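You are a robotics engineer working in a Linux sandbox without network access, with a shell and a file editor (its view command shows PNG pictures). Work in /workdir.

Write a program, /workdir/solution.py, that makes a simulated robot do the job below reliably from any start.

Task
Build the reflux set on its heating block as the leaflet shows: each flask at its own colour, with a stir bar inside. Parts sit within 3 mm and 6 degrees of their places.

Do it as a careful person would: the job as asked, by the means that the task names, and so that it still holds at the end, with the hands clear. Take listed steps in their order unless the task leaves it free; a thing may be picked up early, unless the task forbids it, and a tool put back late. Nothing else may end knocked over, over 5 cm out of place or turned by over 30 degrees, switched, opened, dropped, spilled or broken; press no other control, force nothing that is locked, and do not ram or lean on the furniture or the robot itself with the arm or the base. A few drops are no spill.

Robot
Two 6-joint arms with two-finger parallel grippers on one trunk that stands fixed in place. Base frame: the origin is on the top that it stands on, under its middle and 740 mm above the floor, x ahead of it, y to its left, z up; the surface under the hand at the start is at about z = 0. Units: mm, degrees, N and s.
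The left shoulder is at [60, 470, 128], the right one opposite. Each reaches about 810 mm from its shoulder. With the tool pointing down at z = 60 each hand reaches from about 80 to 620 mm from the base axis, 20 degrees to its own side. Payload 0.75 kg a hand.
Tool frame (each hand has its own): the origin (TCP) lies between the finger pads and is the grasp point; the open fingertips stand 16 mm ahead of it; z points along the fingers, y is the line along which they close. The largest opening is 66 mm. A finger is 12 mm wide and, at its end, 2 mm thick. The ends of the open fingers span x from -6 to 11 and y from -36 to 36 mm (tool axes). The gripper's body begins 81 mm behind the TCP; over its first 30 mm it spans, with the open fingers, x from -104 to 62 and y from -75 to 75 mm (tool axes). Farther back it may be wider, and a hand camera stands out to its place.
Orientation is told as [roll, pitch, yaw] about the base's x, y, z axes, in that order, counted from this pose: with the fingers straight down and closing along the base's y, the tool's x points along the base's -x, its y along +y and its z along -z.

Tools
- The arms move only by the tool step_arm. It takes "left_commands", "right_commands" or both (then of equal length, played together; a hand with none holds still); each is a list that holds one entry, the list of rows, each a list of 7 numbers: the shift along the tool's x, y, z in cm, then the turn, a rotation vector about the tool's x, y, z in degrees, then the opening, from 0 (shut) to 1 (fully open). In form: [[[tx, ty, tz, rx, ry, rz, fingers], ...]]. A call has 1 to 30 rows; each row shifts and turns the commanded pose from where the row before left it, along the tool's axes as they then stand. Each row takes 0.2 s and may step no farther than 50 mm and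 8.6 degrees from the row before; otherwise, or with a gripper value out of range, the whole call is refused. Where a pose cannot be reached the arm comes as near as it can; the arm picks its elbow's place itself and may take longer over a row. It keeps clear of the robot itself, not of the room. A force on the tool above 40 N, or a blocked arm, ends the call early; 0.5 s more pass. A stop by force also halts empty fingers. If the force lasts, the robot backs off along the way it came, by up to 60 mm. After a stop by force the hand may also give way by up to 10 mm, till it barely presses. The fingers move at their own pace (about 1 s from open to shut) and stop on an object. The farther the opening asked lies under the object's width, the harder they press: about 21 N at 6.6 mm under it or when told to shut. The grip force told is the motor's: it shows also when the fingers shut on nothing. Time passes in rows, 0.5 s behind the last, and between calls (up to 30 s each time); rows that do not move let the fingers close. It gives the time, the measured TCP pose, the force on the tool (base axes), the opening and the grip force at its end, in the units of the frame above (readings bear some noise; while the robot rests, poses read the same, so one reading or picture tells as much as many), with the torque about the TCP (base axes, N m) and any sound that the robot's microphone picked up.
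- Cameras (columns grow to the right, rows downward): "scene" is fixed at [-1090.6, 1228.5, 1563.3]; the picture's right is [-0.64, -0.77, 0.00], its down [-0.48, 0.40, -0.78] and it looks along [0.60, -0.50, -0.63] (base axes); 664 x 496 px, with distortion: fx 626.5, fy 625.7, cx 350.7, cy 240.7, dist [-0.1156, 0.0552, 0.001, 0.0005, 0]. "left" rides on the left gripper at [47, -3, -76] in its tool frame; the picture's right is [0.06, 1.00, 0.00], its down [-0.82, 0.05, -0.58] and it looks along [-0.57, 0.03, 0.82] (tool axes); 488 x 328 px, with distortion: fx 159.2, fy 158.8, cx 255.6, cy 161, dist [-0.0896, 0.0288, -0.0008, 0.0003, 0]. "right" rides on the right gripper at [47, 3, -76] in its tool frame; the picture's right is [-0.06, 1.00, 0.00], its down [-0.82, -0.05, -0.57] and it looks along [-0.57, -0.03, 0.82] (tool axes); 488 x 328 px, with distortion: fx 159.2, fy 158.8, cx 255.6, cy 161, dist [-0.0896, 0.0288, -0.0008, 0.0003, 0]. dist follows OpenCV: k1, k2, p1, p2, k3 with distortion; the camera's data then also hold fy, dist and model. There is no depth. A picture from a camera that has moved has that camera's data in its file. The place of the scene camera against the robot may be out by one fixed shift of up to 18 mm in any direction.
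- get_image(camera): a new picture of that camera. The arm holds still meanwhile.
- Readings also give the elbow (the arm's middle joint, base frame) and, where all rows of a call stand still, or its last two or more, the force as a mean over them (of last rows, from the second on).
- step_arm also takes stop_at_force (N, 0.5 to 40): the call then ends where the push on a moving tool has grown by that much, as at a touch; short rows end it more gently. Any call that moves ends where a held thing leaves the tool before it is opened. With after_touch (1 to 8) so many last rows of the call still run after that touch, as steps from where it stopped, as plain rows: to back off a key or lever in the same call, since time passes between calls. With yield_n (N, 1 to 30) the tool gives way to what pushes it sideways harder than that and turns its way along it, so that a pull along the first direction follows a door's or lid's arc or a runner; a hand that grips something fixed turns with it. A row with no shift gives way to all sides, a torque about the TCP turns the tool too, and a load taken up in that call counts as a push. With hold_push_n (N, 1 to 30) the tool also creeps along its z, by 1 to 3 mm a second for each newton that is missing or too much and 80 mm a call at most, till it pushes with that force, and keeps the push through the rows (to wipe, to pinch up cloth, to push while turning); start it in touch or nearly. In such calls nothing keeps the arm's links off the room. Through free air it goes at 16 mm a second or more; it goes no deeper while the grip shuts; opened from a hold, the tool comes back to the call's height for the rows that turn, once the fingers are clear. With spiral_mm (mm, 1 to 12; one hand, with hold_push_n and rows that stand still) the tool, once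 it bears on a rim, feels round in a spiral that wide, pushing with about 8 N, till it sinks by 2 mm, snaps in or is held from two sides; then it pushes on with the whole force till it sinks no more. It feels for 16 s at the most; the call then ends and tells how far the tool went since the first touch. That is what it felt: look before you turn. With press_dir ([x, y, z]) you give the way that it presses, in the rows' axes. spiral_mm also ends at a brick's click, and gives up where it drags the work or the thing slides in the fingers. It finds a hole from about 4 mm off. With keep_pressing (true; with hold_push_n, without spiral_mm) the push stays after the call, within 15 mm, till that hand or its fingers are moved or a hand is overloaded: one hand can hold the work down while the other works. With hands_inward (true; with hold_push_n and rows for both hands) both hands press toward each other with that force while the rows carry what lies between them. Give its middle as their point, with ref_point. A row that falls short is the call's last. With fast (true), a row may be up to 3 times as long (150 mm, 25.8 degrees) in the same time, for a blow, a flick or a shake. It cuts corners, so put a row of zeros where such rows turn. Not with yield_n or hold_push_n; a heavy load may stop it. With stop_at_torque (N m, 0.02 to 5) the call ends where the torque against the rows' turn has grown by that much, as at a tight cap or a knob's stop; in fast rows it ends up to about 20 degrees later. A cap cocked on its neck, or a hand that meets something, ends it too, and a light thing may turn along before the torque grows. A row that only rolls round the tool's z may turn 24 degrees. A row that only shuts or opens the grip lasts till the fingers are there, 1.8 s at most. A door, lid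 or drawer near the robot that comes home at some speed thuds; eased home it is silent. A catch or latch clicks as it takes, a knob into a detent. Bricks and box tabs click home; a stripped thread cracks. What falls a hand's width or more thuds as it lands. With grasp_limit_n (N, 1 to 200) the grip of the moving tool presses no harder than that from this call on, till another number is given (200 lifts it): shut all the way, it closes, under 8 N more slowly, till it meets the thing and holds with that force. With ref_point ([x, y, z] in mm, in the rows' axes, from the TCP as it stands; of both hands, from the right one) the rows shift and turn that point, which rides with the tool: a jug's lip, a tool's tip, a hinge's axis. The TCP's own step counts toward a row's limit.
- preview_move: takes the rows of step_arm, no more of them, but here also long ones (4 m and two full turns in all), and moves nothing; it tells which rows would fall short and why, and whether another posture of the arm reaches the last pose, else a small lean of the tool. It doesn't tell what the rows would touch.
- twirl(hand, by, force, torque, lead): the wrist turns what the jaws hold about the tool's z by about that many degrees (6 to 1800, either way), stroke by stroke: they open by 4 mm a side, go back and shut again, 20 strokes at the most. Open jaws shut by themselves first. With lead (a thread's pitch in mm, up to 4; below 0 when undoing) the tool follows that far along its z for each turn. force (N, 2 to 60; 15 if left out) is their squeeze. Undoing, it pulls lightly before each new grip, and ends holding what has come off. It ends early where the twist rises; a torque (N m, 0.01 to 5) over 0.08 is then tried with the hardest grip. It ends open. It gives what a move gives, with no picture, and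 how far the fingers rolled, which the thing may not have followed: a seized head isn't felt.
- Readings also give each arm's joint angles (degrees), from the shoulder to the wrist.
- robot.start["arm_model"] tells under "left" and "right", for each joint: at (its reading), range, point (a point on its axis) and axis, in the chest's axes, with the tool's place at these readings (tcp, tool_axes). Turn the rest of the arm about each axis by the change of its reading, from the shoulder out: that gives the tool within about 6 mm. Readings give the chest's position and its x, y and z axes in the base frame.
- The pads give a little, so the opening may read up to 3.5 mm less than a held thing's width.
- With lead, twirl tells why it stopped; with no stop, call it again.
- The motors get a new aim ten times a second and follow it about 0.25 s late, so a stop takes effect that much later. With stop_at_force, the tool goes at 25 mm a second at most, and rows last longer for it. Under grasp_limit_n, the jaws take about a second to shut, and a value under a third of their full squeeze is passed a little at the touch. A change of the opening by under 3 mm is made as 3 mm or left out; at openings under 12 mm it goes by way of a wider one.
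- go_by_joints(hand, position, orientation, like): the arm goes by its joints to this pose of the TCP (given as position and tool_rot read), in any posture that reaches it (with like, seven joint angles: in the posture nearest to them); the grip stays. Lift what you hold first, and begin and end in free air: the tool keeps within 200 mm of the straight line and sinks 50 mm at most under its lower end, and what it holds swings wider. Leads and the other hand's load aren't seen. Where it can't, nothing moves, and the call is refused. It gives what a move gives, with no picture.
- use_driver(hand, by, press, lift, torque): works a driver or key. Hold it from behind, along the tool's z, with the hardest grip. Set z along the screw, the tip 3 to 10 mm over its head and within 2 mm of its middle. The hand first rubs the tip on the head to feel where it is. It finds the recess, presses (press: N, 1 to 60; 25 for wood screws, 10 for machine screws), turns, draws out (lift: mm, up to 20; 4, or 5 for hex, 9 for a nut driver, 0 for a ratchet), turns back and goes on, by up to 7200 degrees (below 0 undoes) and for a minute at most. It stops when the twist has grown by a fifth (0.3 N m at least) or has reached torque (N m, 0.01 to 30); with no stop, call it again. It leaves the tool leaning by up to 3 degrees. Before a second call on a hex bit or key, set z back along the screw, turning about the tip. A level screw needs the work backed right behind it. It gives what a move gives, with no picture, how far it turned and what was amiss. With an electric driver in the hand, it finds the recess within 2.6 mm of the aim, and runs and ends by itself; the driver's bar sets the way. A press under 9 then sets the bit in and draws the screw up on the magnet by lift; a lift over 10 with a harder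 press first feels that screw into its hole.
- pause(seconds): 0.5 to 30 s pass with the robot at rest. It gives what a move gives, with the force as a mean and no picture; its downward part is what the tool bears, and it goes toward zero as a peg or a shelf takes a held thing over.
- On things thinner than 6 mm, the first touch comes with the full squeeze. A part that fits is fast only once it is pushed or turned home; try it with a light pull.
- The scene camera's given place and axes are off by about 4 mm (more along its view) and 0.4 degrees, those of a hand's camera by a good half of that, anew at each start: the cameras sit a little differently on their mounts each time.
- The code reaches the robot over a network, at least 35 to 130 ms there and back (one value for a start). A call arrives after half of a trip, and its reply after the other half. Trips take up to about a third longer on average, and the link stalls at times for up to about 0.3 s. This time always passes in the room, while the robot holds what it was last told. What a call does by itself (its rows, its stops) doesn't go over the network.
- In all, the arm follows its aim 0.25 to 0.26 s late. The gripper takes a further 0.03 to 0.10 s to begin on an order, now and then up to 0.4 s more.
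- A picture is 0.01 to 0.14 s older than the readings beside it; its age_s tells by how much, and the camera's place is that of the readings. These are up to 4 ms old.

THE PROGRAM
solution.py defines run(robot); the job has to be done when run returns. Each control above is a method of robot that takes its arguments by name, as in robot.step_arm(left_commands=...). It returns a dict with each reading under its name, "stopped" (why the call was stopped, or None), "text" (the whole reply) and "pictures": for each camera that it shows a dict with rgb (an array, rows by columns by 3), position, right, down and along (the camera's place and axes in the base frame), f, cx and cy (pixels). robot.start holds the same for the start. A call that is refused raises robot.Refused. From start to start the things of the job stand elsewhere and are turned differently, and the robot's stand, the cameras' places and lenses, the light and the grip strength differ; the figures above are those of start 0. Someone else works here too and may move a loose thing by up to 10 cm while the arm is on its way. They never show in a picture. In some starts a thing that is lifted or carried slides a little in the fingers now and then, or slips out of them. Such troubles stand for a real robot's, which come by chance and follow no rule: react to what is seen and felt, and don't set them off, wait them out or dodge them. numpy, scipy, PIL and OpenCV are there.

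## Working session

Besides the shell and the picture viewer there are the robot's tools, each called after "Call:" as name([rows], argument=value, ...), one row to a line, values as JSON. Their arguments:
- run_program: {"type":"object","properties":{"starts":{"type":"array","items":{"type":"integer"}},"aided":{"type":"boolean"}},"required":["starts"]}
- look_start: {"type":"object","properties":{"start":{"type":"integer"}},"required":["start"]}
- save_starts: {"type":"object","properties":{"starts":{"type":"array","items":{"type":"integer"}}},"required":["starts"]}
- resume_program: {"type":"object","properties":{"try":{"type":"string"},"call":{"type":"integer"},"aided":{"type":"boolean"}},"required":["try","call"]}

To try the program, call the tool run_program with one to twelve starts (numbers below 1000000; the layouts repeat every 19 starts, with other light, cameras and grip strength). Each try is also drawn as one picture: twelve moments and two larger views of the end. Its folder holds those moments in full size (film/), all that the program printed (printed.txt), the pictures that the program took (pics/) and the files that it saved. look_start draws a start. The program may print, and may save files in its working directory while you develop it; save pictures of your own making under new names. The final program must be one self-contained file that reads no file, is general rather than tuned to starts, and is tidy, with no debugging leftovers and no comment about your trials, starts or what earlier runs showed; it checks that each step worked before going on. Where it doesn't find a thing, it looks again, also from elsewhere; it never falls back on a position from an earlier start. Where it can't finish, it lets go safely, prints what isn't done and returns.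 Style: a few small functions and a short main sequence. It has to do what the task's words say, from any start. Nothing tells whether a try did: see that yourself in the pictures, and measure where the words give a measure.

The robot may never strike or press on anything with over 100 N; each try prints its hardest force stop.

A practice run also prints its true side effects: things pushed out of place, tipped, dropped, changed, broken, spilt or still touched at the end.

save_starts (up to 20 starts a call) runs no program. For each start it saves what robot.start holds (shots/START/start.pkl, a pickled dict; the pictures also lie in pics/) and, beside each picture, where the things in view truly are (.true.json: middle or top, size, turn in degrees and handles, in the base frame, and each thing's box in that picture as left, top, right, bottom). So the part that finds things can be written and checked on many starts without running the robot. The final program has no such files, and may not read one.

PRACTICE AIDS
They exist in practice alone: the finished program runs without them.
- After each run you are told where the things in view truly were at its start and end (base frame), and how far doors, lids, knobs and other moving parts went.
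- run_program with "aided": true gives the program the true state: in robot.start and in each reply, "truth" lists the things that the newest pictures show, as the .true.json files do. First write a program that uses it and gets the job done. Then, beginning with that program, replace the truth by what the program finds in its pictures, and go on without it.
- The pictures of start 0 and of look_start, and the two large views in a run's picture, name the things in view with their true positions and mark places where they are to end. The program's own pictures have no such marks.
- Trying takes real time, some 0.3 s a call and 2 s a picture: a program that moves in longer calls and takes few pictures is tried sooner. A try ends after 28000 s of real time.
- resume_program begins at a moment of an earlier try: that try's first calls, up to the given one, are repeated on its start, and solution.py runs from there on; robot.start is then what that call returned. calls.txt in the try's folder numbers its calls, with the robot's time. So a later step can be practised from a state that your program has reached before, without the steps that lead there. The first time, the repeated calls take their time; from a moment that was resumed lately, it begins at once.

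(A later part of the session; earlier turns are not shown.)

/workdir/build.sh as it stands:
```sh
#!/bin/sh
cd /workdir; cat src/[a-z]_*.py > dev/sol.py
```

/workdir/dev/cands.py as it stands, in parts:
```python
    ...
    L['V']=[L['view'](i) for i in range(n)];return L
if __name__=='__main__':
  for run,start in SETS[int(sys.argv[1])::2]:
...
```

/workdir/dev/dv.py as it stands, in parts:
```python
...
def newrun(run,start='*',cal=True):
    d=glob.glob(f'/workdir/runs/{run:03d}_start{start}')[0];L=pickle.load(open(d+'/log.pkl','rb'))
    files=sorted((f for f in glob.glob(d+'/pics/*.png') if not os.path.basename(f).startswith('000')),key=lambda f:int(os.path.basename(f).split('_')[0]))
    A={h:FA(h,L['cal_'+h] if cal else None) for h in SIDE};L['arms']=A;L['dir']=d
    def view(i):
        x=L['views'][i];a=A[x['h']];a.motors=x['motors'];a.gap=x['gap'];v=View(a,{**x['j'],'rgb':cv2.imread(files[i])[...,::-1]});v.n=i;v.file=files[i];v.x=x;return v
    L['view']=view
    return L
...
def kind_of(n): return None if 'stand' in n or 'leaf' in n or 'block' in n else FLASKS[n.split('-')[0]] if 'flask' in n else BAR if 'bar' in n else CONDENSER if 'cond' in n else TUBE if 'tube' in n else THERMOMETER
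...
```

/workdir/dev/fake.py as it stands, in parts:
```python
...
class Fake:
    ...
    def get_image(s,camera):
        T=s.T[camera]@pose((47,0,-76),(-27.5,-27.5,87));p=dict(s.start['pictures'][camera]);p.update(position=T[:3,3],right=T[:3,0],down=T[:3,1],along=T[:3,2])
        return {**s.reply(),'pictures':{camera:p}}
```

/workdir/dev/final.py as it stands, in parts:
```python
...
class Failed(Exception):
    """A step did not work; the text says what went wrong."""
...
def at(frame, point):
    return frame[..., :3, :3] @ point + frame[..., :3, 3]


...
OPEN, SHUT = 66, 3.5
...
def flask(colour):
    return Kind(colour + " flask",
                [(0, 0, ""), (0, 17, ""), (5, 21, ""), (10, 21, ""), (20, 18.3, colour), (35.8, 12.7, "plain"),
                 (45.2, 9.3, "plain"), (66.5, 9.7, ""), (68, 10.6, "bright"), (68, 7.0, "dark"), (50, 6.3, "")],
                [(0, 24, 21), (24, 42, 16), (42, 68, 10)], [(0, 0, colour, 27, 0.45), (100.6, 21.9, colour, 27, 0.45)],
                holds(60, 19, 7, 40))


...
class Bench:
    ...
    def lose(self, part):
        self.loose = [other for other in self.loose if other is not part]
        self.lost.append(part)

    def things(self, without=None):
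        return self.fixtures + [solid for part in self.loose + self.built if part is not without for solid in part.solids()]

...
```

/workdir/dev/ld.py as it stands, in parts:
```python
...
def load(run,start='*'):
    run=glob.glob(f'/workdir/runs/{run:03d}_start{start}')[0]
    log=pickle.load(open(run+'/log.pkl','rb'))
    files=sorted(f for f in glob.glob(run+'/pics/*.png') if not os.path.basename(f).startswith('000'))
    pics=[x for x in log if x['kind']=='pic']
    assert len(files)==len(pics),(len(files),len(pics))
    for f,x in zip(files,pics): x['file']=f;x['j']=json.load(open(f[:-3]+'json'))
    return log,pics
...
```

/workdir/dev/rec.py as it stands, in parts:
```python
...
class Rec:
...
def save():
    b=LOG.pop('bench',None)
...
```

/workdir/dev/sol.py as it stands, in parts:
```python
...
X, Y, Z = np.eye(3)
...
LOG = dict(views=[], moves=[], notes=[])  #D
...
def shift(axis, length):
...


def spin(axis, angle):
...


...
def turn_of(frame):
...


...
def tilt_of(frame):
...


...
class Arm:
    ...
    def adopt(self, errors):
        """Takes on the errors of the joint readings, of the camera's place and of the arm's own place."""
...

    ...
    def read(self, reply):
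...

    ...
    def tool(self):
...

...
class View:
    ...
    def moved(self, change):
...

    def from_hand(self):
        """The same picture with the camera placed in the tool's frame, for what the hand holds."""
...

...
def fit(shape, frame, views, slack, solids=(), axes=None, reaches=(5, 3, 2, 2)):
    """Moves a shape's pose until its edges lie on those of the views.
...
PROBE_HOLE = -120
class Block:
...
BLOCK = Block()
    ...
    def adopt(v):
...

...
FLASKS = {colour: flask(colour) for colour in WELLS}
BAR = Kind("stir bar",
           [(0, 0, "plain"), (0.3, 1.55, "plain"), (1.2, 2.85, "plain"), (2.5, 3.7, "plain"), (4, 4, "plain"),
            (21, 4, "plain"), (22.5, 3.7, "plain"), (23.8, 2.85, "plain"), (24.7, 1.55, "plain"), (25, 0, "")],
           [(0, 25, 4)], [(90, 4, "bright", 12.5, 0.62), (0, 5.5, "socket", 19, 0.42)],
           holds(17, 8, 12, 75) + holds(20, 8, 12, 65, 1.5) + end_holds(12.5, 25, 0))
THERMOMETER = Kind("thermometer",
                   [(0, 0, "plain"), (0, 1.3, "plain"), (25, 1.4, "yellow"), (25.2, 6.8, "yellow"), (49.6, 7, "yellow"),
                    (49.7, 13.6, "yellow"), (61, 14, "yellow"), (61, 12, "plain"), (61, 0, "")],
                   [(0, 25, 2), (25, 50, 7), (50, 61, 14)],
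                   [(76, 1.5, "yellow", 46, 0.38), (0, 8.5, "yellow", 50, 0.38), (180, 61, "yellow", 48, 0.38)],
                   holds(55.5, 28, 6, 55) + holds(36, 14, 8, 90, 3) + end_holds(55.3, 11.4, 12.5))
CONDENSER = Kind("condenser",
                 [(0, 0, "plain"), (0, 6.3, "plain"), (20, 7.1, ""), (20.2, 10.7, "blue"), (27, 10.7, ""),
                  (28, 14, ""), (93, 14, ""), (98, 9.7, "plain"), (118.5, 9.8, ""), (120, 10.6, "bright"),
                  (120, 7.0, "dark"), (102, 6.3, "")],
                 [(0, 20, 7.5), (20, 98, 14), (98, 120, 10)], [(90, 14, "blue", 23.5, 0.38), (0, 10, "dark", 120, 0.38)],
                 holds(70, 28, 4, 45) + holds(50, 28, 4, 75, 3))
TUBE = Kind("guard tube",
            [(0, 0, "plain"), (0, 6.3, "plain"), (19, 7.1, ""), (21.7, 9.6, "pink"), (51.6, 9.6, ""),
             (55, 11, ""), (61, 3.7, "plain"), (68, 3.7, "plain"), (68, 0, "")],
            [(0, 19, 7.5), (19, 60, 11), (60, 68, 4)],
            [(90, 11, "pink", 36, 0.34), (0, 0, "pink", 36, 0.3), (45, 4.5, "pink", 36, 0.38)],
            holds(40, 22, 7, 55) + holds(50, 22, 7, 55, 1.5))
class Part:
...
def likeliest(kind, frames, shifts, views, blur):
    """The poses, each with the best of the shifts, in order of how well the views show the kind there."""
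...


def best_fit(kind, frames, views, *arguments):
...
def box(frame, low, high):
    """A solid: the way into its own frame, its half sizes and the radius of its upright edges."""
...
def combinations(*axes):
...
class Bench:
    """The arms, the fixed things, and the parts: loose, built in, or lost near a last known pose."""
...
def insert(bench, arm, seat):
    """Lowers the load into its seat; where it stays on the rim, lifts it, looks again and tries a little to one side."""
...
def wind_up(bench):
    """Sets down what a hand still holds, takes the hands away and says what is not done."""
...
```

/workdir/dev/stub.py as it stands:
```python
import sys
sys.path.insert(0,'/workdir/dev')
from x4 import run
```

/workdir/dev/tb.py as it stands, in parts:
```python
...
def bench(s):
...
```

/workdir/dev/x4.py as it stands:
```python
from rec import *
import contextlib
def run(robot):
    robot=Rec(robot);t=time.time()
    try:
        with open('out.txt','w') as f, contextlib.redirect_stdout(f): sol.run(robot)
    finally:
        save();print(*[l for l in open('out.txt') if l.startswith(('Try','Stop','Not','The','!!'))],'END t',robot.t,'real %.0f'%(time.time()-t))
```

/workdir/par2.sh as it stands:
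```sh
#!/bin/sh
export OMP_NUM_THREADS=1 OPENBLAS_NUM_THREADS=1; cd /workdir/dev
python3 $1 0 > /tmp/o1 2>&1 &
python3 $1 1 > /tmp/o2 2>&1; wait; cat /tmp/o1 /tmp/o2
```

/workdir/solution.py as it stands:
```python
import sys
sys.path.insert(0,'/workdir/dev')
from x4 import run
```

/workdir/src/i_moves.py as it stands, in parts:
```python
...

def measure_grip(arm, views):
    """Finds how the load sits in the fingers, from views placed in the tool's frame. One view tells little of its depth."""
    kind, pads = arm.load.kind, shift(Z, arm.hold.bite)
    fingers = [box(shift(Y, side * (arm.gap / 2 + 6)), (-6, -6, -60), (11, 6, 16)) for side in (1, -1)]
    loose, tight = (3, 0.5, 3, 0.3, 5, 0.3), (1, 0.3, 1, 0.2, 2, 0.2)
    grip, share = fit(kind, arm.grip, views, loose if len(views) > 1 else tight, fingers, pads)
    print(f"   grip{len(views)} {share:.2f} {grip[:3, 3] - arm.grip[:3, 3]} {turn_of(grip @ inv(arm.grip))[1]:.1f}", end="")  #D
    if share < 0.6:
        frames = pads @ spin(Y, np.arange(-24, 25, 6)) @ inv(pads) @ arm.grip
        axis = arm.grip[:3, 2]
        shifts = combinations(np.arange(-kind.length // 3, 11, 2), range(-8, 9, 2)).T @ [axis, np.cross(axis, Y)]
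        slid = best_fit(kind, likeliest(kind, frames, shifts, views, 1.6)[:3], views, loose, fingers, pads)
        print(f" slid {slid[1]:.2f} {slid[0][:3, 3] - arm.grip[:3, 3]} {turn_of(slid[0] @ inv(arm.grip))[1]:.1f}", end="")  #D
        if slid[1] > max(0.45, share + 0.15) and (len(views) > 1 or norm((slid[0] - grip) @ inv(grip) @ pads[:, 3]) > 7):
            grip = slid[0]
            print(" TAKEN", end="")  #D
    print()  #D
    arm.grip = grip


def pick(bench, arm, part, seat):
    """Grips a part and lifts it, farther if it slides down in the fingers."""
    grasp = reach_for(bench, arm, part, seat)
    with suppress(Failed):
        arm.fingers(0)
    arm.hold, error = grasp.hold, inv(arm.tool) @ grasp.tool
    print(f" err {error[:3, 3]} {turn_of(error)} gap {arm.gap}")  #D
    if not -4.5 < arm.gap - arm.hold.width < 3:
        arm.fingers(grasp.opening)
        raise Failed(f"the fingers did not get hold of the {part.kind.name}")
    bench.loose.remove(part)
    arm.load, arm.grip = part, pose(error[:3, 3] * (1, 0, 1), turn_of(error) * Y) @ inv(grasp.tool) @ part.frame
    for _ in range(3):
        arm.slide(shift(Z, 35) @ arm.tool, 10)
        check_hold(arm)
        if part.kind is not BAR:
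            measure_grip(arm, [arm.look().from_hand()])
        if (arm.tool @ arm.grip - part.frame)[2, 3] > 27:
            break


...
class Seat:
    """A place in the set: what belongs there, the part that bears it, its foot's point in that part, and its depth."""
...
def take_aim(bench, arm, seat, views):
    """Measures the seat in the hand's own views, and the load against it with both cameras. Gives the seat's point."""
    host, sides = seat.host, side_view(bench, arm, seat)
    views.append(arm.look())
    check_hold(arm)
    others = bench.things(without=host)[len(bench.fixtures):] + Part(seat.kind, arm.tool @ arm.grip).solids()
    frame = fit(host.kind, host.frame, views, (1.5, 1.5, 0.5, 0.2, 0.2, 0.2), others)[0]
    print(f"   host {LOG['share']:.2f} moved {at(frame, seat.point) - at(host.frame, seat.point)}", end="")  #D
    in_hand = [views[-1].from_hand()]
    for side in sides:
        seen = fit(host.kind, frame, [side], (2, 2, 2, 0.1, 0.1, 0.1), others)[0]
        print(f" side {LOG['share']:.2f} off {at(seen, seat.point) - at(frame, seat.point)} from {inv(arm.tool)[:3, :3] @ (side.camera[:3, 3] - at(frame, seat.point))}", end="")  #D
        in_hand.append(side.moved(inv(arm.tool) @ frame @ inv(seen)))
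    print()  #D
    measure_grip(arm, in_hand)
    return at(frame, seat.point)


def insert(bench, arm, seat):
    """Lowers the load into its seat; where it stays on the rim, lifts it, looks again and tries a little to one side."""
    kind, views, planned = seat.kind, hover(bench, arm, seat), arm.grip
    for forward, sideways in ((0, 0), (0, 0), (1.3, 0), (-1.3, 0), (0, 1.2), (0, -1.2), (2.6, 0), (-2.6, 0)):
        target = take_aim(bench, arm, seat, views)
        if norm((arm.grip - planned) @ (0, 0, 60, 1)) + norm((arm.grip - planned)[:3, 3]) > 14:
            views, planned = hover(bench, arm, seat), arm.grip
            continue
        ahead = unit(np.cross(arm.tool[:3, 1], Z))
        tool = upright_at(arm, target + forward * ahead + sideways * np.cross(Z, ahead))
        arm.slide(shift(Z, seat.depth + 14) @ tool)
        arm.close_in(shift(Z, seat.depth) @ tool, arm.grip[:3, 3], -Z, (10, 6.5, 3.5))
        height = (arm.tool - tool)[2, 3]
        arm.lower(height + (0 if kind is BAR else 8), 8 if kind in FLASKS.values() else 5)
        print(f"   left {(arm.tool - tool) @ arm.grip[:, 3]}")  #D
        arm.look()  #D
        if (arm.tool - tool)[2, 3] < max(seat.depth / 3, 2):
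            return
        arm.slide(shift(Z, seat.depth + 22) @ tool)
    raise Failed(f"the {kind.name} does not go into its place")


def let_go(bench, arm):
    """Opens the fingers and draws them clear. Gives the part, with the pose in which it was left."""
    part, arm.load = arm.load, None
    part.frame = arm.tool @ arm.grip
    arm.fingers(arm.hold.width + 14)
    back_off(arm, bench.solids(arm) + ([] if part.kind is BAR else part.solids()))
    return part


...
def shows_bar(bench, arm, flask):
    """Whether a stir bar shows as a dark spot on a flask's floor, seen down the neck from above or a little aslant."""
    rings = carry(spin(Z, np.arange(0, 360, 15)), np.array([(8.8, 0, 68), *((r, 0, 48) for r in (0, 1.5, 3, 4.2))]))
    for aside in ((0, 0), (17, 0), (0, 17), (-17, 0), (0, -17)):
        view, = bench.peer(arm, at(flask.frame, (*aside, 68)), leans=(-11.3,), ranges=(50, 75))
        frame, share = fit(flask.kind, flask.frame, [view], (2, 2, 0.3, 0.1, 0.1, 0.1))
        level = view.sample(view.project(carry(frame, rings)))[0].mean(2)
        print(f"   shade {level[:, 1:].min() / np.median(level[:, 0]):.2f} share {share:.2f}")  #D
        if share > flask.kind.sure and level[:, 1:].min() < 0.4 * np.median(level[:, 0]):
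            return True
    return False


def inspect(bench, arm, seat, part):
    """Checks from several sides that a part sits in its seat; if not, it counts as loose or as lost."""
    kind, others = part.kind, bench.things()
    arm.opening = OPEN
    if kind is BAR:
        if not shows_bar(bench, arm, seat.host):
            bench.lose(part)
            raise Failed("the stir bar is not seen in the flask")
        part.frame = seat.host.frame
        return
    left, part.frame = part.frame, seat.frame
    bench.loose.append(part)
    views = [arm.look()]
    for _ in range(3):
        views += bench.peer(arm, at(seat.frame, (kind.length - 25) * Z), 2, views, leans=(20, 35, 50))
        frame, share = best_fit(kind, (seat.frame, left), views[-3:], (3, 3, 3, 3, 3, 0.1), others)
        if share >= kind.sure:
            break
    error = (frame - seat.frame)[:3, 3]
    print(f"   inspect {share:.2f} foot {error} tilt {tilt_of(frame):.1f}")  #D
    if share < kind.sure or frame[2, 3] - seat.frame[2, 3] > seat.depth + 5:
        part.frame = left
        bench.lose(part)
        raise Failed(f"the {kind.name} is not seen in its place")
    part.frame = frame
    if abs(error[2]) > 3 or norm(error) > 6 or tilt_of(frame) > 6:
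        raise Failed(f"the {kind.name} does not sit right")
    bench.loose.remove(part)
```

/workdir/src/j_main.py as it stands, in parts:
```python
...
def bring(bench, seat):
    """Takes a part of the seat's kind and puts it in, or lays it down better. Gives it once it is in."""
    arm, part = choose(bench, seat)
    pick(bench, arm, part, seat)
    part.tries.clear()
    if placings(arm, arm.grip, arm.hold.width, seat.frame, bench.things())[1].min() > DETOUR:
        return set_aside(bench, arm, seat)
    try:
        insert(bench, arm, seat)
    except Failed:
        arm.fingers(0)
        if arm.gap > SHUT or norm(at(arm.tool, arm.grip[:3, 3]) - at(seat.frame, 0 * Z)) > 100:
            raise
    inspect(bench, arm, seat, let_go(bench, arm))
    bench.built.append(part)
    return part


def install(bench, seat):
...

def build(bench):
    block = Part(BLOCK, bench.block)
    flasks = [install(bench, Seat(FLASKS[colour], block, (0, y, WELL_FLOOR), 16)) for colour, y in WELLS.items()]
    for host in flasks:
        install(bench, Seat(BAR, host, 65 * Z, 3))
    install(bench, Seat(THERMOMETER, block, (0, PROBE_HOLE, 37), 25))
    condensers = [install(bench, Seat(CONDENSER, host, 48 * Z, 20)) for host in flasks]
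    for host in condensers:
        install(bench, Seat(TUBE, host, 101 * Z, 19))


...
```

```bash
cd /workdir && cp -r src /tmp/src_before25 && python3 - <<'E'
def sub(f,a,b):
    s=open(f).read();assert s.count(a)==1,(f,a,s.count(a));open(f,'w').write(s.replace(a,b))
s=open('src/i_moves.py').read()
a=s.index('def measure_grip');b=s.index('def pick(')
s=s[:a]+'''def measure_grip(arm, views):
    """Finds how the load sits in the fingers, also after it has slid or swung. Gives the share of its edges found.

    The views are placed in the tool's frame; a single one tells little of the load's depth.
    """
    kind, pads, axis = arm.load.kind, shift(Z, arm.hold.bite), arm.grip[:3, 2]
    fingers = [box(shift(Y, side * (arm.gap / 2 + 6)), (-6, -6, -60), (11, 6, 16)) for side in (1, -1)]
    loose, tight = (3, 0.5, 3, 0.3, 5, 0.3), (1, 0.3, 1, 0.2, 2, 0.2)
    slides = combinations(np.arange(-kind.length // 3, 11, 2), range(-8, 9, 2)).T @ [axis, np.cross(axis, Y)]
    grip, share = fit(kind, arm.grip, views, loose if len(views) > 1 else tight, fingers, pads)
    print(f"   grip{len(views)} {share:.2f} {grip[:3, 3] - arm.grip[:3, 3]} {turn_of(grip @ inv(arm.grip))[1]:.1f}", end="")  #D
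    for widest, enough in ((24, 0.6), (108, kind.sure)):
        if share < enough:
            swung = pads @ spin(Y, np.arange(-widest, widest + 1, 6)) @ inv(pads) @ arm.grip
            other, found = best_fit(kind, likeliest(kind, swung, slides, views, 1.6)[:3], views, loose, fingers, pads)
            print(f" slid {found:.2f} {other[:3, 3] - arm.grip[:3, 3]} {turn_of(other @ inv(arm.grip))[1]:.1f}", end="")  #D
            if found > max(0.45, share + 0.15) and (len(views) > 1 or norm((other - grip) @ inv(grip) @ pads[:, 3]) > 7):
                grip, share = other, found
                print(" TAKEN", end="")  #D
    print()  #D
    arm.grip = grip
    return share


'''+s[b:]
open('src/i_moves.py','w').write(s)
E
./build.sh; cd dev; cat > t_swing.py <<'E'
"replay two-view grip measurements, also with the prior swung"
from dv import *
import sys,io,contextlib
KINDS={k.name:k for k in [*FLASKS.values(),BAR,THERMOMETER,CONDENSER,TUBE]}
def cases(run,start):
    L=newrun(run,start);X=L['views']
    for i in range(1,len(X)):
        if X[i]['load'] and X[i-1]['h']!=X[i]['h']: yield L,i
def replay(L,i,swing=0):
    x=L['views'][i];side=L['view'](i-1);v=L['view'](i);a=v.arm;k=KINDS[x['load']]
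    a.load=Part(k,np.eye(4));a.hold=min(k.holds,key=lambda h:norm(inv(h.tool)-x['grip']));p=shift(Z,a.hold.bite)
    a.grip=p@spin(Y,swing)@inv(p)@x['grip']
    with contextlib.redirect_stdout(io.StringIO()) as o: s=measure_grip(a,[v.from_hand(),side.moved(inv(v.tool))])
    P=Part(k,v.tool@a.grip);T=[t for t in x['truth'] if kind_of(t['name']) is k and t['centre'][2]>80]
    t=min(T,key=lambda t:norm(t['centre']-P.middle)) if T else None
    return s,o.getvalue().strip(),t and (round(norm(t['centre']-P.middle)),round(tilt_of(P.frame)),t['tilt'])
if __name__=='__main__':
    for run,start in ((25,308),(18,236),(21,284),(25,305),(25,312),(18,235),(19,258),(21,292)):
        for L,i in cases(run,start):
            t=time.time();s,o,e=replay(L,i)
            if o.count('slid')>1 or s<0.4: print(start,i,L['views'][i]['load'],'%.2f'%s,e,o,'%.0fs'%(time.time()-t))
E
python3 t_swing.py | cut -c1-220
```

```text
308 140 thermometer 0.52 (5, 59, 59) grip2 0.24 [-2.18 -0.12  2.45] 1.0 slid 0.28 [ 2.01 -0.05  2.41] 5.5 slid 0.52 [-37.24  -0.37  49.43] -58.6 TAKEN 1s
236 130 stir bar 0.25 (2, 3, 1) grip2 0.25 [0.11 0.03 0.21] 2.3 slid 0.38 [ 7.08  0.1  -8.34] 11.9 slid 0.38 [ 7.08  0.1  -8.34] 11.9 0s
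284 107 stir bar 0.28 (3, 1, 0) grip2 0.28 [ 0.59  0.45 -1.  ] -0.4 slid 0.33 [-0.45  0.41  1.03] -5.9 slid 0.33 [-22.42  -0.01 -34.98] 107.6 0s
305 180 condenser 0.38 (3, 2, 1) grip2 0.38 [-0.74  0.79 -1.29] -1.7 slid 0.40 [-0.72  0.8  -1.54] -1.8 slid 0.40 [-0.72  0.8  -1.54] -1.8 1s
312 134 stir bar 0.38 (3, 1, 1) grip2 0.38 [-0.11 -0.28 -0.67] -1.6 slid 0.35 [ 5.76 -0.18 -4.25] -16.7 slid 0.35 [ 5.76 -0.18 -4.25] -16.7 0s
235 180 condenser 0.35 (5, 0, 2) grip2 0.35 [ 2.19  0.03 -0.64] -0.4 slid 0.40 [ 1.8  -0.01 -0.43] -1.5 slid 0.26 [-11.48  -0.04  50.74] -31.0 1s
258 183 condenser 0.36 (9, 0, 0) grip2 0.36 [-0.44  1.    1.01] 0.6 slid 0.31 [ 1.23  0.64 -7.27] 4.6 slid 0.31 [ 1.23  0.64 -7.27] 4.6 1s
292 180 condenser 0.36 (4, 1, 1) grip2 0.36 [-2.63  0.17  5.26] -1.0 slid 0.32 [-1.73  0.13 -0.95] 1.7 slid 0.32 [-1.73  0.13 -0.95] 1.7 1s
```

```bash
cd /workdir/dev; cat > t_swing2.py <<'E'
from t_swing import *
import collections
R=collections.defaultdict(list);rng=np.random.default_rng(1)
for start in range(305,317)[int(sys.argv[1])::2]:
    for L,i in cases(25,start):
        k=L['views'][i]['load'].split()[-1]
        if k=='flask': continue
        sw=rng.choice([-1,1])*rng.uniform(28,85);s0,_,e0=replay(L,i);g0=L['arms'][L['views'][i]['h']].grip;s,o,e=replay(L,i,sw);g=L['arms'][L['views'][i]['h']].grip
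        err=norm((g-g0)[:3,3]);kind=KINDS[L['views'][i]['load']]
        R[k].append('ok' if err<4 else 'refused' if s<0.7*kind.sure else 'BAD%.2f'%s)
    X=L['views']
    for i in range(1,len(X)):
        x=X[i]
        if x['load'] and not X[i-1]['load'] and X[i-1]['h']==x['h'] and x['load']!='stir bar':
            v=L['view'](i);a=v.arm;k=KINDS[x['load']];a.load=Part(k,np.eye(4));a.hold=min(k.holds,key=lambda h:norm(inv(h.tool)-x['grip']));a.grip=x['grip']
            with contextlib.redirect_stdout(io.StringIO()) as o: measure_grip(a,[v.from_hand()])
            if 'TAKEN' in o.getvalue() or o.getvalue().count('slid')>1: print(start,i,k.name,o.getvalue().strip())
for k in R: print(k,collections.Counter(R[k]))
E
../par2.sh t_swing2.py | cut -c1-260
```

```text
bar Counter({'ok': 9, 'BAD0.47': 3, 'BAD0.60': 2, 'BAD0.65': 1, 'refused': 1, 'BAD0.91': 1, 'BAD0.50': 1})
thermometer Counter({'ok': 12, 'BAD0.52': 1, 'BAD0.57': 1})
condenser Counter({'ok': 12, 'refused': 2, 'BAD0.47': 1})
tube Counter({'ok': 9, 'BAD0.47': 2, 'BAD0.37': 1, 'BAD0.35': 1, 'BAD0.30': 1, 'BAD0.31': 1})
bar Counter({'BAD0.55': 4, 'ok': 4, 'BAD0.33': 2, 'BAD0.42': 2, 'refused': 2, 'BAD0.47': 2, 'BAD0.50': 1, 'BAD0.53': 1})
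thermometer Counter({'ok': 10})
condenser Counter({'ok': 7, 'BAD0.47': 4, 'BAD0.52': 1, 'refused': 1, 'BAD0.50': 1, 'BAD0.48': 1})
tube Counter({'ok': 8, 'BAD0.30': 2, 'BAD0.49': 1, 'BAD0.32': 1, 'BAD0.37': 1, 'BAD0.45': 1, 'BAD0.56': 1})
```

```bash
cd /workdir && python3 - <<'E'
def sub(f,a,b):
    s=open(f).read();assert s.count(a)==1,(f,a,s.count(a));open(f,'w').write(s.replace(a,b))
sub('src/i_moves.py','''    for widest, enough in ((24, 0.6), (108, kind.sure)):
        if share < enough:''','''    for widest, count in ((24, 3), (108, 12))[:len(views)]:
        if share < 0.6:''')
sub('src/i_moves.py','views, 1.6)[:3], views','views, 1.6)[:count], views')
E
./build.sh; cd dev; python3 - <<'E'
s=open('t_swing2.py').read()
s=s[:s.index('    X=L')]+'''for k in R: print(k,collections.Counter(R[k]))\n'''
s=s.replace("s0,_,e0=replay(L,i);","s0,o0,e0=replay(L,i);'TAKEN' in o0 and print(start,i,k,o0,e0);")
open('t_swing2.py','w').write(s)
E
time ../par2.sh t_swing2.py | cut -c1-260
```

```text
307 117 bar grip2 0.40 [-0.73 -0.09  0.48] 2.0 slid 0.55 [ 0.35 -0.16 -1.38] -7.7 slid 0.75 [ 0.31 -0.08 -1.92] -13.1 TAKEN (7, 13, 177)
bar Counter({'ok': 11, 'BAD0.60': 2, 'BAD0.47': 1, 'BAD0.65': 1, 'refused': 1, 'BAD0.91': 1, 'BAD0.67': 1})
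thermometer Counter({'ok': 13, 'BAD0.57': 1})
condenser Counter({'ok': 14, 'BAD0.45': 1})
tube Counter({'ok': 14, 'BAD0.47': 1})
308 140 thermometer grip2 0.24 [-2.18 -0.12  2.45] 1.0 slid 0.28 [ 2.01 -0.05  2.41] 5.5 slid 0.52 [-37.24  -0.37  49.43] -58.6 TAKEN (5, 59, 59)
312 134 bar grip2 0.38 [-0.11 -0.28 -0.67] -1.6 slid 0.35 [ 5.76 -0.18 -4.25] -16.7 slid 0.57 [-2.2  -0.18 -7.86] 79.4 TAKEN (9, 80, 1)
bar Counter({'ok': 7, 'BAD0.55': 3, 'refused': 2, 'BAD0.71': 1, 'BAD0.33': 1, 'BAD0.78': 1, 'BAD0.77': 1, 'BAD0.53': 1, 'BAD0.60': 1})
thermometer Counter({'ok': 10})
condenser Counter({'ok': 15})
tube Counter({'ok': 13, 'BAD0.45': 1, 'BAD0.56': 1})
real	1m3.117s
user	2m2.896s
sys	0m0.785s
```

```bash
cd /workdir && python3 - <<'E'
def sub(f,a,b):
    s=open(f).read();assert s.count(a)==1,(f,a,s.count(a));open(f,'w').write(s.replace(a,b))
f='src/i_moves.py'
sub(f,'''    for widest, count in ((24, 3), (108, 12))[:len(views)]:
''','''    for widest, count in ((24, 3), (108, 12)) if len(views) > 1 and kind is not BAR else ((24, 3),):
''')
sub(f,'''    measure_grip(arm, in_hand)
    return at(frame, seat.point)''','''    if measure_grip(arm, in_hand) < 0.7 * seat.kind.sure and sides:
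        raise Failed(f"it is not clear how the {seat.kind.name} sits in the fingers")
    return at(frame, seat.point)''')
sub(f,'''    """Lowers the load into its seat; where it stays on the rim, lifts it, looks again and tries a little to one side."""''',
'''    """Lowers the load into its seat. If it stops on the rim or meets nothing, looks again and tries a little aside."""''')
sub(f,'''        if (arm.tool - tool)[2, 3] < max(seat.depth / 3, 2):''','''        if -6 < (arm.tool - tool)[2, 3] < max(seat.depth / 3, 2):''')
sub(f,'''    for aside in ((0, 0), (17, 0), (0, 17), (-17, 0), (0, -17)):
''','''    for aside in ((0, 0), (17, 0), (0, 17), (-17, 0), (0, -17), (14, -14), (14, 14), (-14, 14), (-14, -14)):
''')
sub(f,'''def inspect(bench, arm, seat, part):
    """Checks from several sides that a part sits in its seat; if not, it counts as loose or as lost."""
    kind, others = part.kind, bench.things()
    arm.opening = OPEN
    if kind is BAR:
        if not shows_bar(bench, arm, seat.host):
            bench.lose(part)
            raise Failed("the stir bar is not seen in the flask")
        part.frame = seat.host.frame
        return
    left, part.frame''','''def inspect_bar(bench, arm, seat, part):
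    """A stir bar counts as built in if it is seen in the flask, else as lost."""
    if shows_bar(bench, arm, seat.host):
        part.frame = seat.host.frame
        bench.built.append(part)
    else:
        print(f"No stir bar is seen in the {seat.host.kind.name} yet.")
        bench.lose(part)


def inspect(bench, arm, seat, part):
    """A part counts as built in if views from several sides show it in its seat, else as loose or as lost."""
    kind, others = part.kind, bench.things()
    left, part.frame''')
sub(f,'''        raise Failed(f"the {kind.name} does not sit right")
    bench.loose.remove(part)
''','''        raise Failed(f"the {kind.name} does not sit right")
    bench.loose.remove(part)
    bench.built.append(part)
''')
f='src/j_main.py'
sub(f,'''    inspect(bench, arm, seat, let_go(bench, arm))
    bench.built.append(part)
    return part
''','''    let_go(bench, arm)
    arm.opening = OPEN
    (inspect_bar if seat.kind is BAR else inspect)(bench, arm, seat, part)
    return part
''')
sub(f,'''def build(bench):''','''def add_bars(bench, flasks):
    """Lets a stir bar into each flask. One in which it is not seen only gets a bar that is left after the others."""
    def fill(hosts):
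        return [host for host in hosts if install(bench, Seat(BAR, host, 65 * Z, 3)) not in bench.built]

    doubtful = fill(flasks)
    try:
        fill(fill(doubtful))
    except Failed:
        print("The stir bar that went down the neck cannot be fetched from anywhere else; it may lie hidden in the flask.")


def build(bench):''')
sub(f,'''    for host in flasks:
        install(bench, Seat(BAR, host, 65 * Z, 3))
''','''    add_bars(bench, flasks)
''')
sub(f,'''Gives it once it is in."""''','''Gives it once it is let go there."""''')
E
./build.sh; ./final.sh; awk 'length>124' dev/final.py; sed -i "s/'Try','Stop'/'Try','No s','Stop'/" dev/x4.py; sed -n '/^def bring/,/^def install/p' src/j_main.py; grep -n "^1[34][0-9] \|^43[0-9] \|^44[0-9] " runs/025_start308/calls.txt | tail -22 | tr '\n' ' '; python3 - <<'E'
import pickle
L=pickle.load(open('/workdir/runs/025_start308/log.pkl','rb'));print([(i,L['views'][i]['call']) for i in range(134,143)])
L=pickle.load(open('/workdir/runs/025_start311/log.pkl','rb'));print([(i,L['views'][i]['call']) for i in range(120,129)])
E
```

```text
1474 dev/final.py
def bring(bench, seat):
    """Takes a part of the seat's kind and puts it in, or lays it down better. Gives it once it is let go there."""
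    arm, part = choose(bench, seat)
    pick(bench, arm, part, seat)
    part.tries.clear()
    if placings(arm, arm.grip, arm.hold.width, seat.frame, bench.things())[1].min() > DETOUR:
        return set_aside(bench, arm, seat)
    try:
        insert(bench, arm, seat)
    except Failed:
        arm.fingers(0)
        if arm.gap > SHUT or norm(at(arm.tool, arm.grip[:3, 3]) - at(seat.frame, 0 * Z)) > 100:
            raise
    let_go(bench, arm)
    arm.opening = OPEN
    (inspect_bar if seat.kind is BAR else inspect)(bench, arm, seat, part)
    return part


def install(bench, seat):
148:148 236.2 s step_arm 149:149 236.3 s get_image 430:430 735.5 s step_arm 431:431 738.6 s step_arm 432:432 738.7 s get_image 433:433 740.2 s step_arm 434:434 743.8 s step_arm 435:435 745.2 s step_arm 436:436 745.2 s get_image 437:437 746.7 s step_arm 438:438 748.8 s step_arm 439:439 748.9 s get_image 440:440 754.2 s step_arm 441:441 755.5 s step_arm 442:442 755.6 s get_image 443:443 755.8 s get_image 444:444 757.5 s step_arm 445:445 758.8 s step_arm 446:446 760.2 s step_arm 447:447 761.6 s step_arm 448:448 762.9 s step_arm 449:449 764.3 s step_arm [(134, 423), (135, 429), (136, 432), (137, 436), (138, 439), (139, 442), (140, 443), (141, 455), (142, 458)]
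[(120, 357), (121, 358), (122, 366), (123, 371), (124, 373), (125, 375), (126, 377), (127, 379), (128, 381)]
```

```bash
cd /workdir && cat > dev/x6.py <<'E'
"resume helper: rebuild the bench of an earlier aided run at one of its views"
from rec import *
from sol import *
KINDS={k.name:k for k in [*FLASKS.values(),BAR,THERMOMETER,CONDENSER,TUBE]}
def rebuild(robot,folder,view):
    L=pickle.load(open(f'/workdir/runs/{folder}/log.pkl','rb'));x=L['views'][view]
    a,b=robot.get_image(camera='left'),robot.get_image(camera='right');r=robot.pause(seconds=0.5)
    robot.start={**r,'pictures':{**a['pictures'],**b['pictures']}}
    robot.go_by_joints=lambda **k: r
    bench=Bench(robot);LOG['bench']=bench
    for arm in bench.arms:
        arm.adopt(L['cal_'+arm.name]);m=[m for m in L['moves'] if m[0]==arm.name and m[1]<=x['t']][-1];arm.aim,arm.sag=m[3],m[5]
        arm.opening=round(arm.gap)
        if x['load'] and x['h']==arm.name:
            k=KINDS[x['load']];arm.load,arm.grip,arm.opening=Part(k,np.eye(4)),x['grip'],0;arm.hold=min(k.holds,key=lambda h:norm(inv(h.tool)-x['grip']))
    bench.block,bench.fixtures=L['block'],L['fixtures'];bench.surveys=2
    bench.loose=[Part(KINDS[n],f) for n,f in L['loose']];bench.built=[Part(KINDS[n],f) for n,f in L['built']]
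    return bench
def run(robot):
    robot=Rec(robot);t=time.time()
    try:
        if robot.pause(seconds=0.5)['t']>700:
            bench=rebuild(robot,'025_start308',138);arm=bench.arms[1];part=arm.load
            seat=Seat(THERMOMETER, Part(BLOCK,bench.block), (0, PROBE_HOLE, 37), 25)
            try: insert(bench,arm,seat);let_go(bench,arm);inspect(bench,arm,seat,part)
            except Failed as e: print('FAILED',e);install(bench,seat)
        else:
            bench=rebuild(robot,'025_start311',123);host=[p for p in bench.built if p.kind is FLASKS['blue']][0]
            print(shows_bar(bench,bench.arms[0],host))
            print(shows_bar(bench,bench.arms[0],[p for p in bench.built if p.kind is FLASKS['green']][0]))
        wind_up(bench)
    finally:
        save();print('END t',robot.t,'real %.0f'%(time.time()-t))
E
sed 's/x4/x6/' dev/stub.py > solution.py; grep "^371 " runs/025_start311/calls.txt
```

```text
371 606.8 s get_image
```

Call:
resume_program(try="025_start308", call=439, aided=true)

```text
start 308: the program ran to its end; ended at 833 s after 51 calls; force stops 0; side effects: none; picture: runs/026_start308/film.png
truly, at the start (base frame, mm): red-banded flask middle [438.0, 252.0, 34.0], turned -133.0 degrees; short stir bar middle [273.0, 441.0, 4.0], turned -135.0 degrees; air condenser middle [434.0, -134.0, 70.0], turned -88.0 degrees; guard tube middle [173.0, -282.0, 34.0], turned 162.0 degrees; blue-banded flask middle [375.0, 392.0, 34.0], turned 144.0 degrees; short stir bar middle [147.0, 347.0, 4.0], turned 174.0 degrees; air condenser middle [437.0, -189.0, 70.0], turned -88.0 degrees; guard tube middle [473.0, -13.0, 34.0], turned 149.0 degrees; green-banded flask middle [360.0, 318.0, 34.0], turned -64.0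 degrees; short stir bar middle [295.0, 278.0, 4.0], turned 101.0 degrees; air condenser middle [439.0, -244.0, 70.0], turned -88.0 degrees; guard tube middle [265.0, -65.0, 34.0], turned 43.0 degrees; dial thermometer middle [302.0, -378.0, 9.0], turned -164.0 degrees; guard tube stand middle [330.0, -229.0, 17.0], turned -85.0 degrees; condenser stand middle [437.0, -189.0, 15.0], turned -88.0 degrees; stir bar stand middle [258.0, 350.0, 7.0], turned -90.0 degrees
truly, at the end (base frame, mm): red-banded flask middle [309.0, 179.0, 81.0], turned -161.0 degrees; air condenser middle [434.0, -134.0, 70.0], turned -88.0 degrees; guard tube middle [173.0, -282.0, 34.0], turned 162.0 degrees; blue-banded flask middle [309.0, 112.0, 81.0], turned 68.0 degrees; short stir bar middle [314.0, 39.0, 62.0], turned -66.0 degrees; air condenser middle [437.0, -189.0, 70.0], turned -88.0 degrees; guard tube middle [473.0, -13.0, 34.0], turned 149.0 degrees; green-banded flask middle [308.0, 43.0, 81.0], turned -154.0 degrees; short stir bar middle [305.0, 114.0, 54.0], turned 67.0 degrees; air condenser middle [439.0, -244.0, 70.0], turned -88.0 degrees; guard tube middle [265.0, -65.0, 34.0], turned 43.0 degrees; dial thermometer middle [308.0, -8.0, 69.0], turned 143.0 degrees; stir bar stand middle [258.0, 350.0, 7.0], turned -90.0 degrees; guard tube stand middle [330.0, -229.0, 17.0], turned -85.0 degrees; condenser stand middle [437.0, -189.0, 15.0], turned -88.0 degrees
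   place 0.0 [-0.17  0.95 -0.27] [  45.   18.  110.  100.   53. -127.] view 0
   host 0.54 moved [0.18 1.64 1.24] side 0.83 off [-0.61 -1.66 -1.3 ] from [-87.62 146.89  42.56]
   grip2 0.18 [-3.5   0.04  9.94] -7.3 slid 0.22 [-3.56  0.4  11.25] -3.4 slid 0.56 [-39.33   0.59  50.72] -59.1 TAKEN
   place 0.4 [-0.09  0.24 -0.97] [ 58.  27.  65.  12.  79. -53.] view 5
   host 0.86 moved [0.01 0.   0.03] side 0.83 off [0.27 0.13 0.65] from [-109.79 -189.4   -58.3 ]
   grip2 0.69 [ 0.49 -0.77  1.58] 0.3
   left [0.03 2.94 0.08 0.  ]
   inspect 0.70 foot [-0.04  0.79  0.13] tilt 0.6
Not built in: 3 x condenser, 3 x guard tube.
END t 832.8 real 32
```

Call:
resume_program(try="025_start311", call=371, aided=true)

```text
start 311: the program ran to its end; ended at 635 s after 33 calls; force stops 0; side effects: none; picture: runs/027_start311/film.png
truly, at the start (base frame, mm): red-banded flask middle [402.0, 303.0, 34.0], turned -85.0 degrees; short stir bar middle [150.0, 351.0, 4.0], turned 23.0 degrees; air condenser middle [362.0, -209.0, 70.0], turned -79.0 degrees; guard tube middle [182.0, -242.0, 34.0], turned -40.0 degrees; blue-banded flask middle [231.0, 397.0, 34.0], turned 96.0 degrees; short stir bar middle [168.0, 214.0, 18.0], turned -72.0 degrees; air condenser middle [373.0, -263.0, 70.0], turned -79.0 degrees; guard tube middle [278.0, -156.0, 34.0], turned 159.0 degrees; green-banded flask middle [414.0, 156.0, 34.0], turned 34.0 degrees; short stir bar middle [412.0, 79.0, 4.0], turned -33.0 degrees; air condenser middle [383.0, -317.0, 70.0], turned -79.0 degrees; guard tube middle [448.0, -223.0, 34.0], turned 163.0 degrees; dial thermometer middle [484.0, -175.0, 9.0], turned -89.0 degrees; condenser stand middle [373.0, -263.0, 15.0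], turned -79.0 degrees; guard tube stand middle [268.0, -290.0, 17.0], turned -90.0 degrees; stir bar stand middle [168.0, 214.0, 7.0], turned -72.0 degrees
truly, at the end (base frame, mm): red-banded flask middle [308.0, 79.0, 81.0], turned -91.0 degrees; short stir bar middle [150.0, 351.0, 4.0], turned 23.0 degrees; air condenser middle [362.0, -209.0, 70.0], turned -79.0 degrees; guard tube middle [182.0, -242.0, 34.0], turned -40.0 degrees; blue-banded flask middle [308.0, 11.0, 81.0], turned 127.0 degrees; air condenser middle [373.0, -263.0, 70.0], turned -79.0 degrees; guard tube middle [278.0, -156.0, 34.0], turned 159.0 degrees; green-banded flask middle [309.0, -57.0, 81.0], turned -10.0 degrees; air condenser middle [383.0, -317.0, 70.0], turned -79.0 degrees; guard tube middle [448.0, -223.0, 34.0], turned 163.0 degrees; dial thermometer middle [484.0, -175.0, 9.0], turned -89.0 degrees; guard tube stand middle [268.0, -290.0, 17.0], turned -90.0 degrees; condenser stand middle [373.0, -263.0, 15.0], turned -79.0 degrees; stir bar stand middle [168.0, 215.0, 7.0], turned -72.0 degrees
   shade 0.60 share 0.82
   shade 0.61 share 0.85
   shade 0.83 share 0.80
   shade 0.50 share 0.83
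   shade 0.39 share 0.82
True
   shade 0.65 share 0.79
   shade 0.74 share 0.74
   shade 0.73 share 0.80
   shade 0.69 share 0.80
   shade 0.65 share 0.80
   shade 0.68 share 0.88
   shade 0.81 share 0.78
   shade 0.76 share 0.78
   shade 0.66 share 0.80
False
Not built in: 1 x thermometer, 3 x condenser, 3 x guard tube, 1 x stir bar.
END t 634.8 real 13
```

```bash
cd /workdir && cat solution.py && ./build.sh && sed -n '/^def add_bars/,/^def wind_up/p' src/j_main.py
cat > dev/x7.py <<'E'
"practice only: injected faults, chosen by where the robot's left hand starts"
from rec import *
import contextlib,os
from sol import *
def run(robot):
    robot=Rec(robot);t=time.time();mode=int(os.getcwd()[-3:])%4;done=[]
    shows,hover_,aim_=sol.shows_bar,sol.hover,sol.take_aim
    if mode==0:   # the first flask's bar is never seen
        sol.shows_bar=lambda b,a,f: shows(b,a,f) and f.kind is not FLASKS['red']
    def drop(kinds):
        def hover(b,a,s):
            if s.kind in kinds and s.kind not in done:
                done.append(s.kind);a.fingers(a.hold.width+10);a.fingers(0);print('!! dropped',s.kind.name)
            return hover_(b,a,s)
        sol.hover=hover
    if mode==1: drop([BAR,THERMOMETER])
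    if mode==2: drop([TUBE,THERMOMETER])
    if mode==3: drop([CONDENSER,BAR])
    try:
        with open('out.txt','w') as f, contextlib.redirect_stdout(f): sol.run(robot)
    finally:
        save();print('mode',mode,*[l for l in open('out.txt') if l.startswith(('Try','No s','Stop','Not','The','!!'))],'END t',robot.t,'real %.0f'%(time.time()-t))
E
sed 's/x4/x7/' dev/stub.py > solution.py
```

```text
import sys
sys.path.insert(0,'/workdir/dev')
from x6 import run
def add_bars(bench, flasks):
    """Lets a stir bar into each flask. One in which it is not seen only gets a bar that is left after the others."""
    def fill(hosts):
        return [host for host in hosts if install(bench, Seat(BAR, host, 65 * Z, 3)) not in bench.built]

    doubtful = fill(flasks)
    try:
        fill(fill(doubtful))
    except Failed:
        print("The stir bar that went down the neck cannot be fetched from anywhere else; it may lie hidden in the flask.")


def build(bench):
    block = Part(BLOCK, bench.block)
    flasks = [install(bench, Seat(FLASKS[colour], block, (0, y, WELL_FLOOR), 16)) for colour, y in WELLS.items()]
    add_bars(bench, flasks)
    install(bench, Seat(THERMOMETER, block, (0, PROBE_HOLE, 37), 25))
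    condensers = [install(bench, Seat(CONDENSER, host, 48 * Z, 20)) for host in flasks]
    for host in condensers:
        install(bench, Seat(TUBE, host, 101 * Z, 19))


def wind_up(bench):
```

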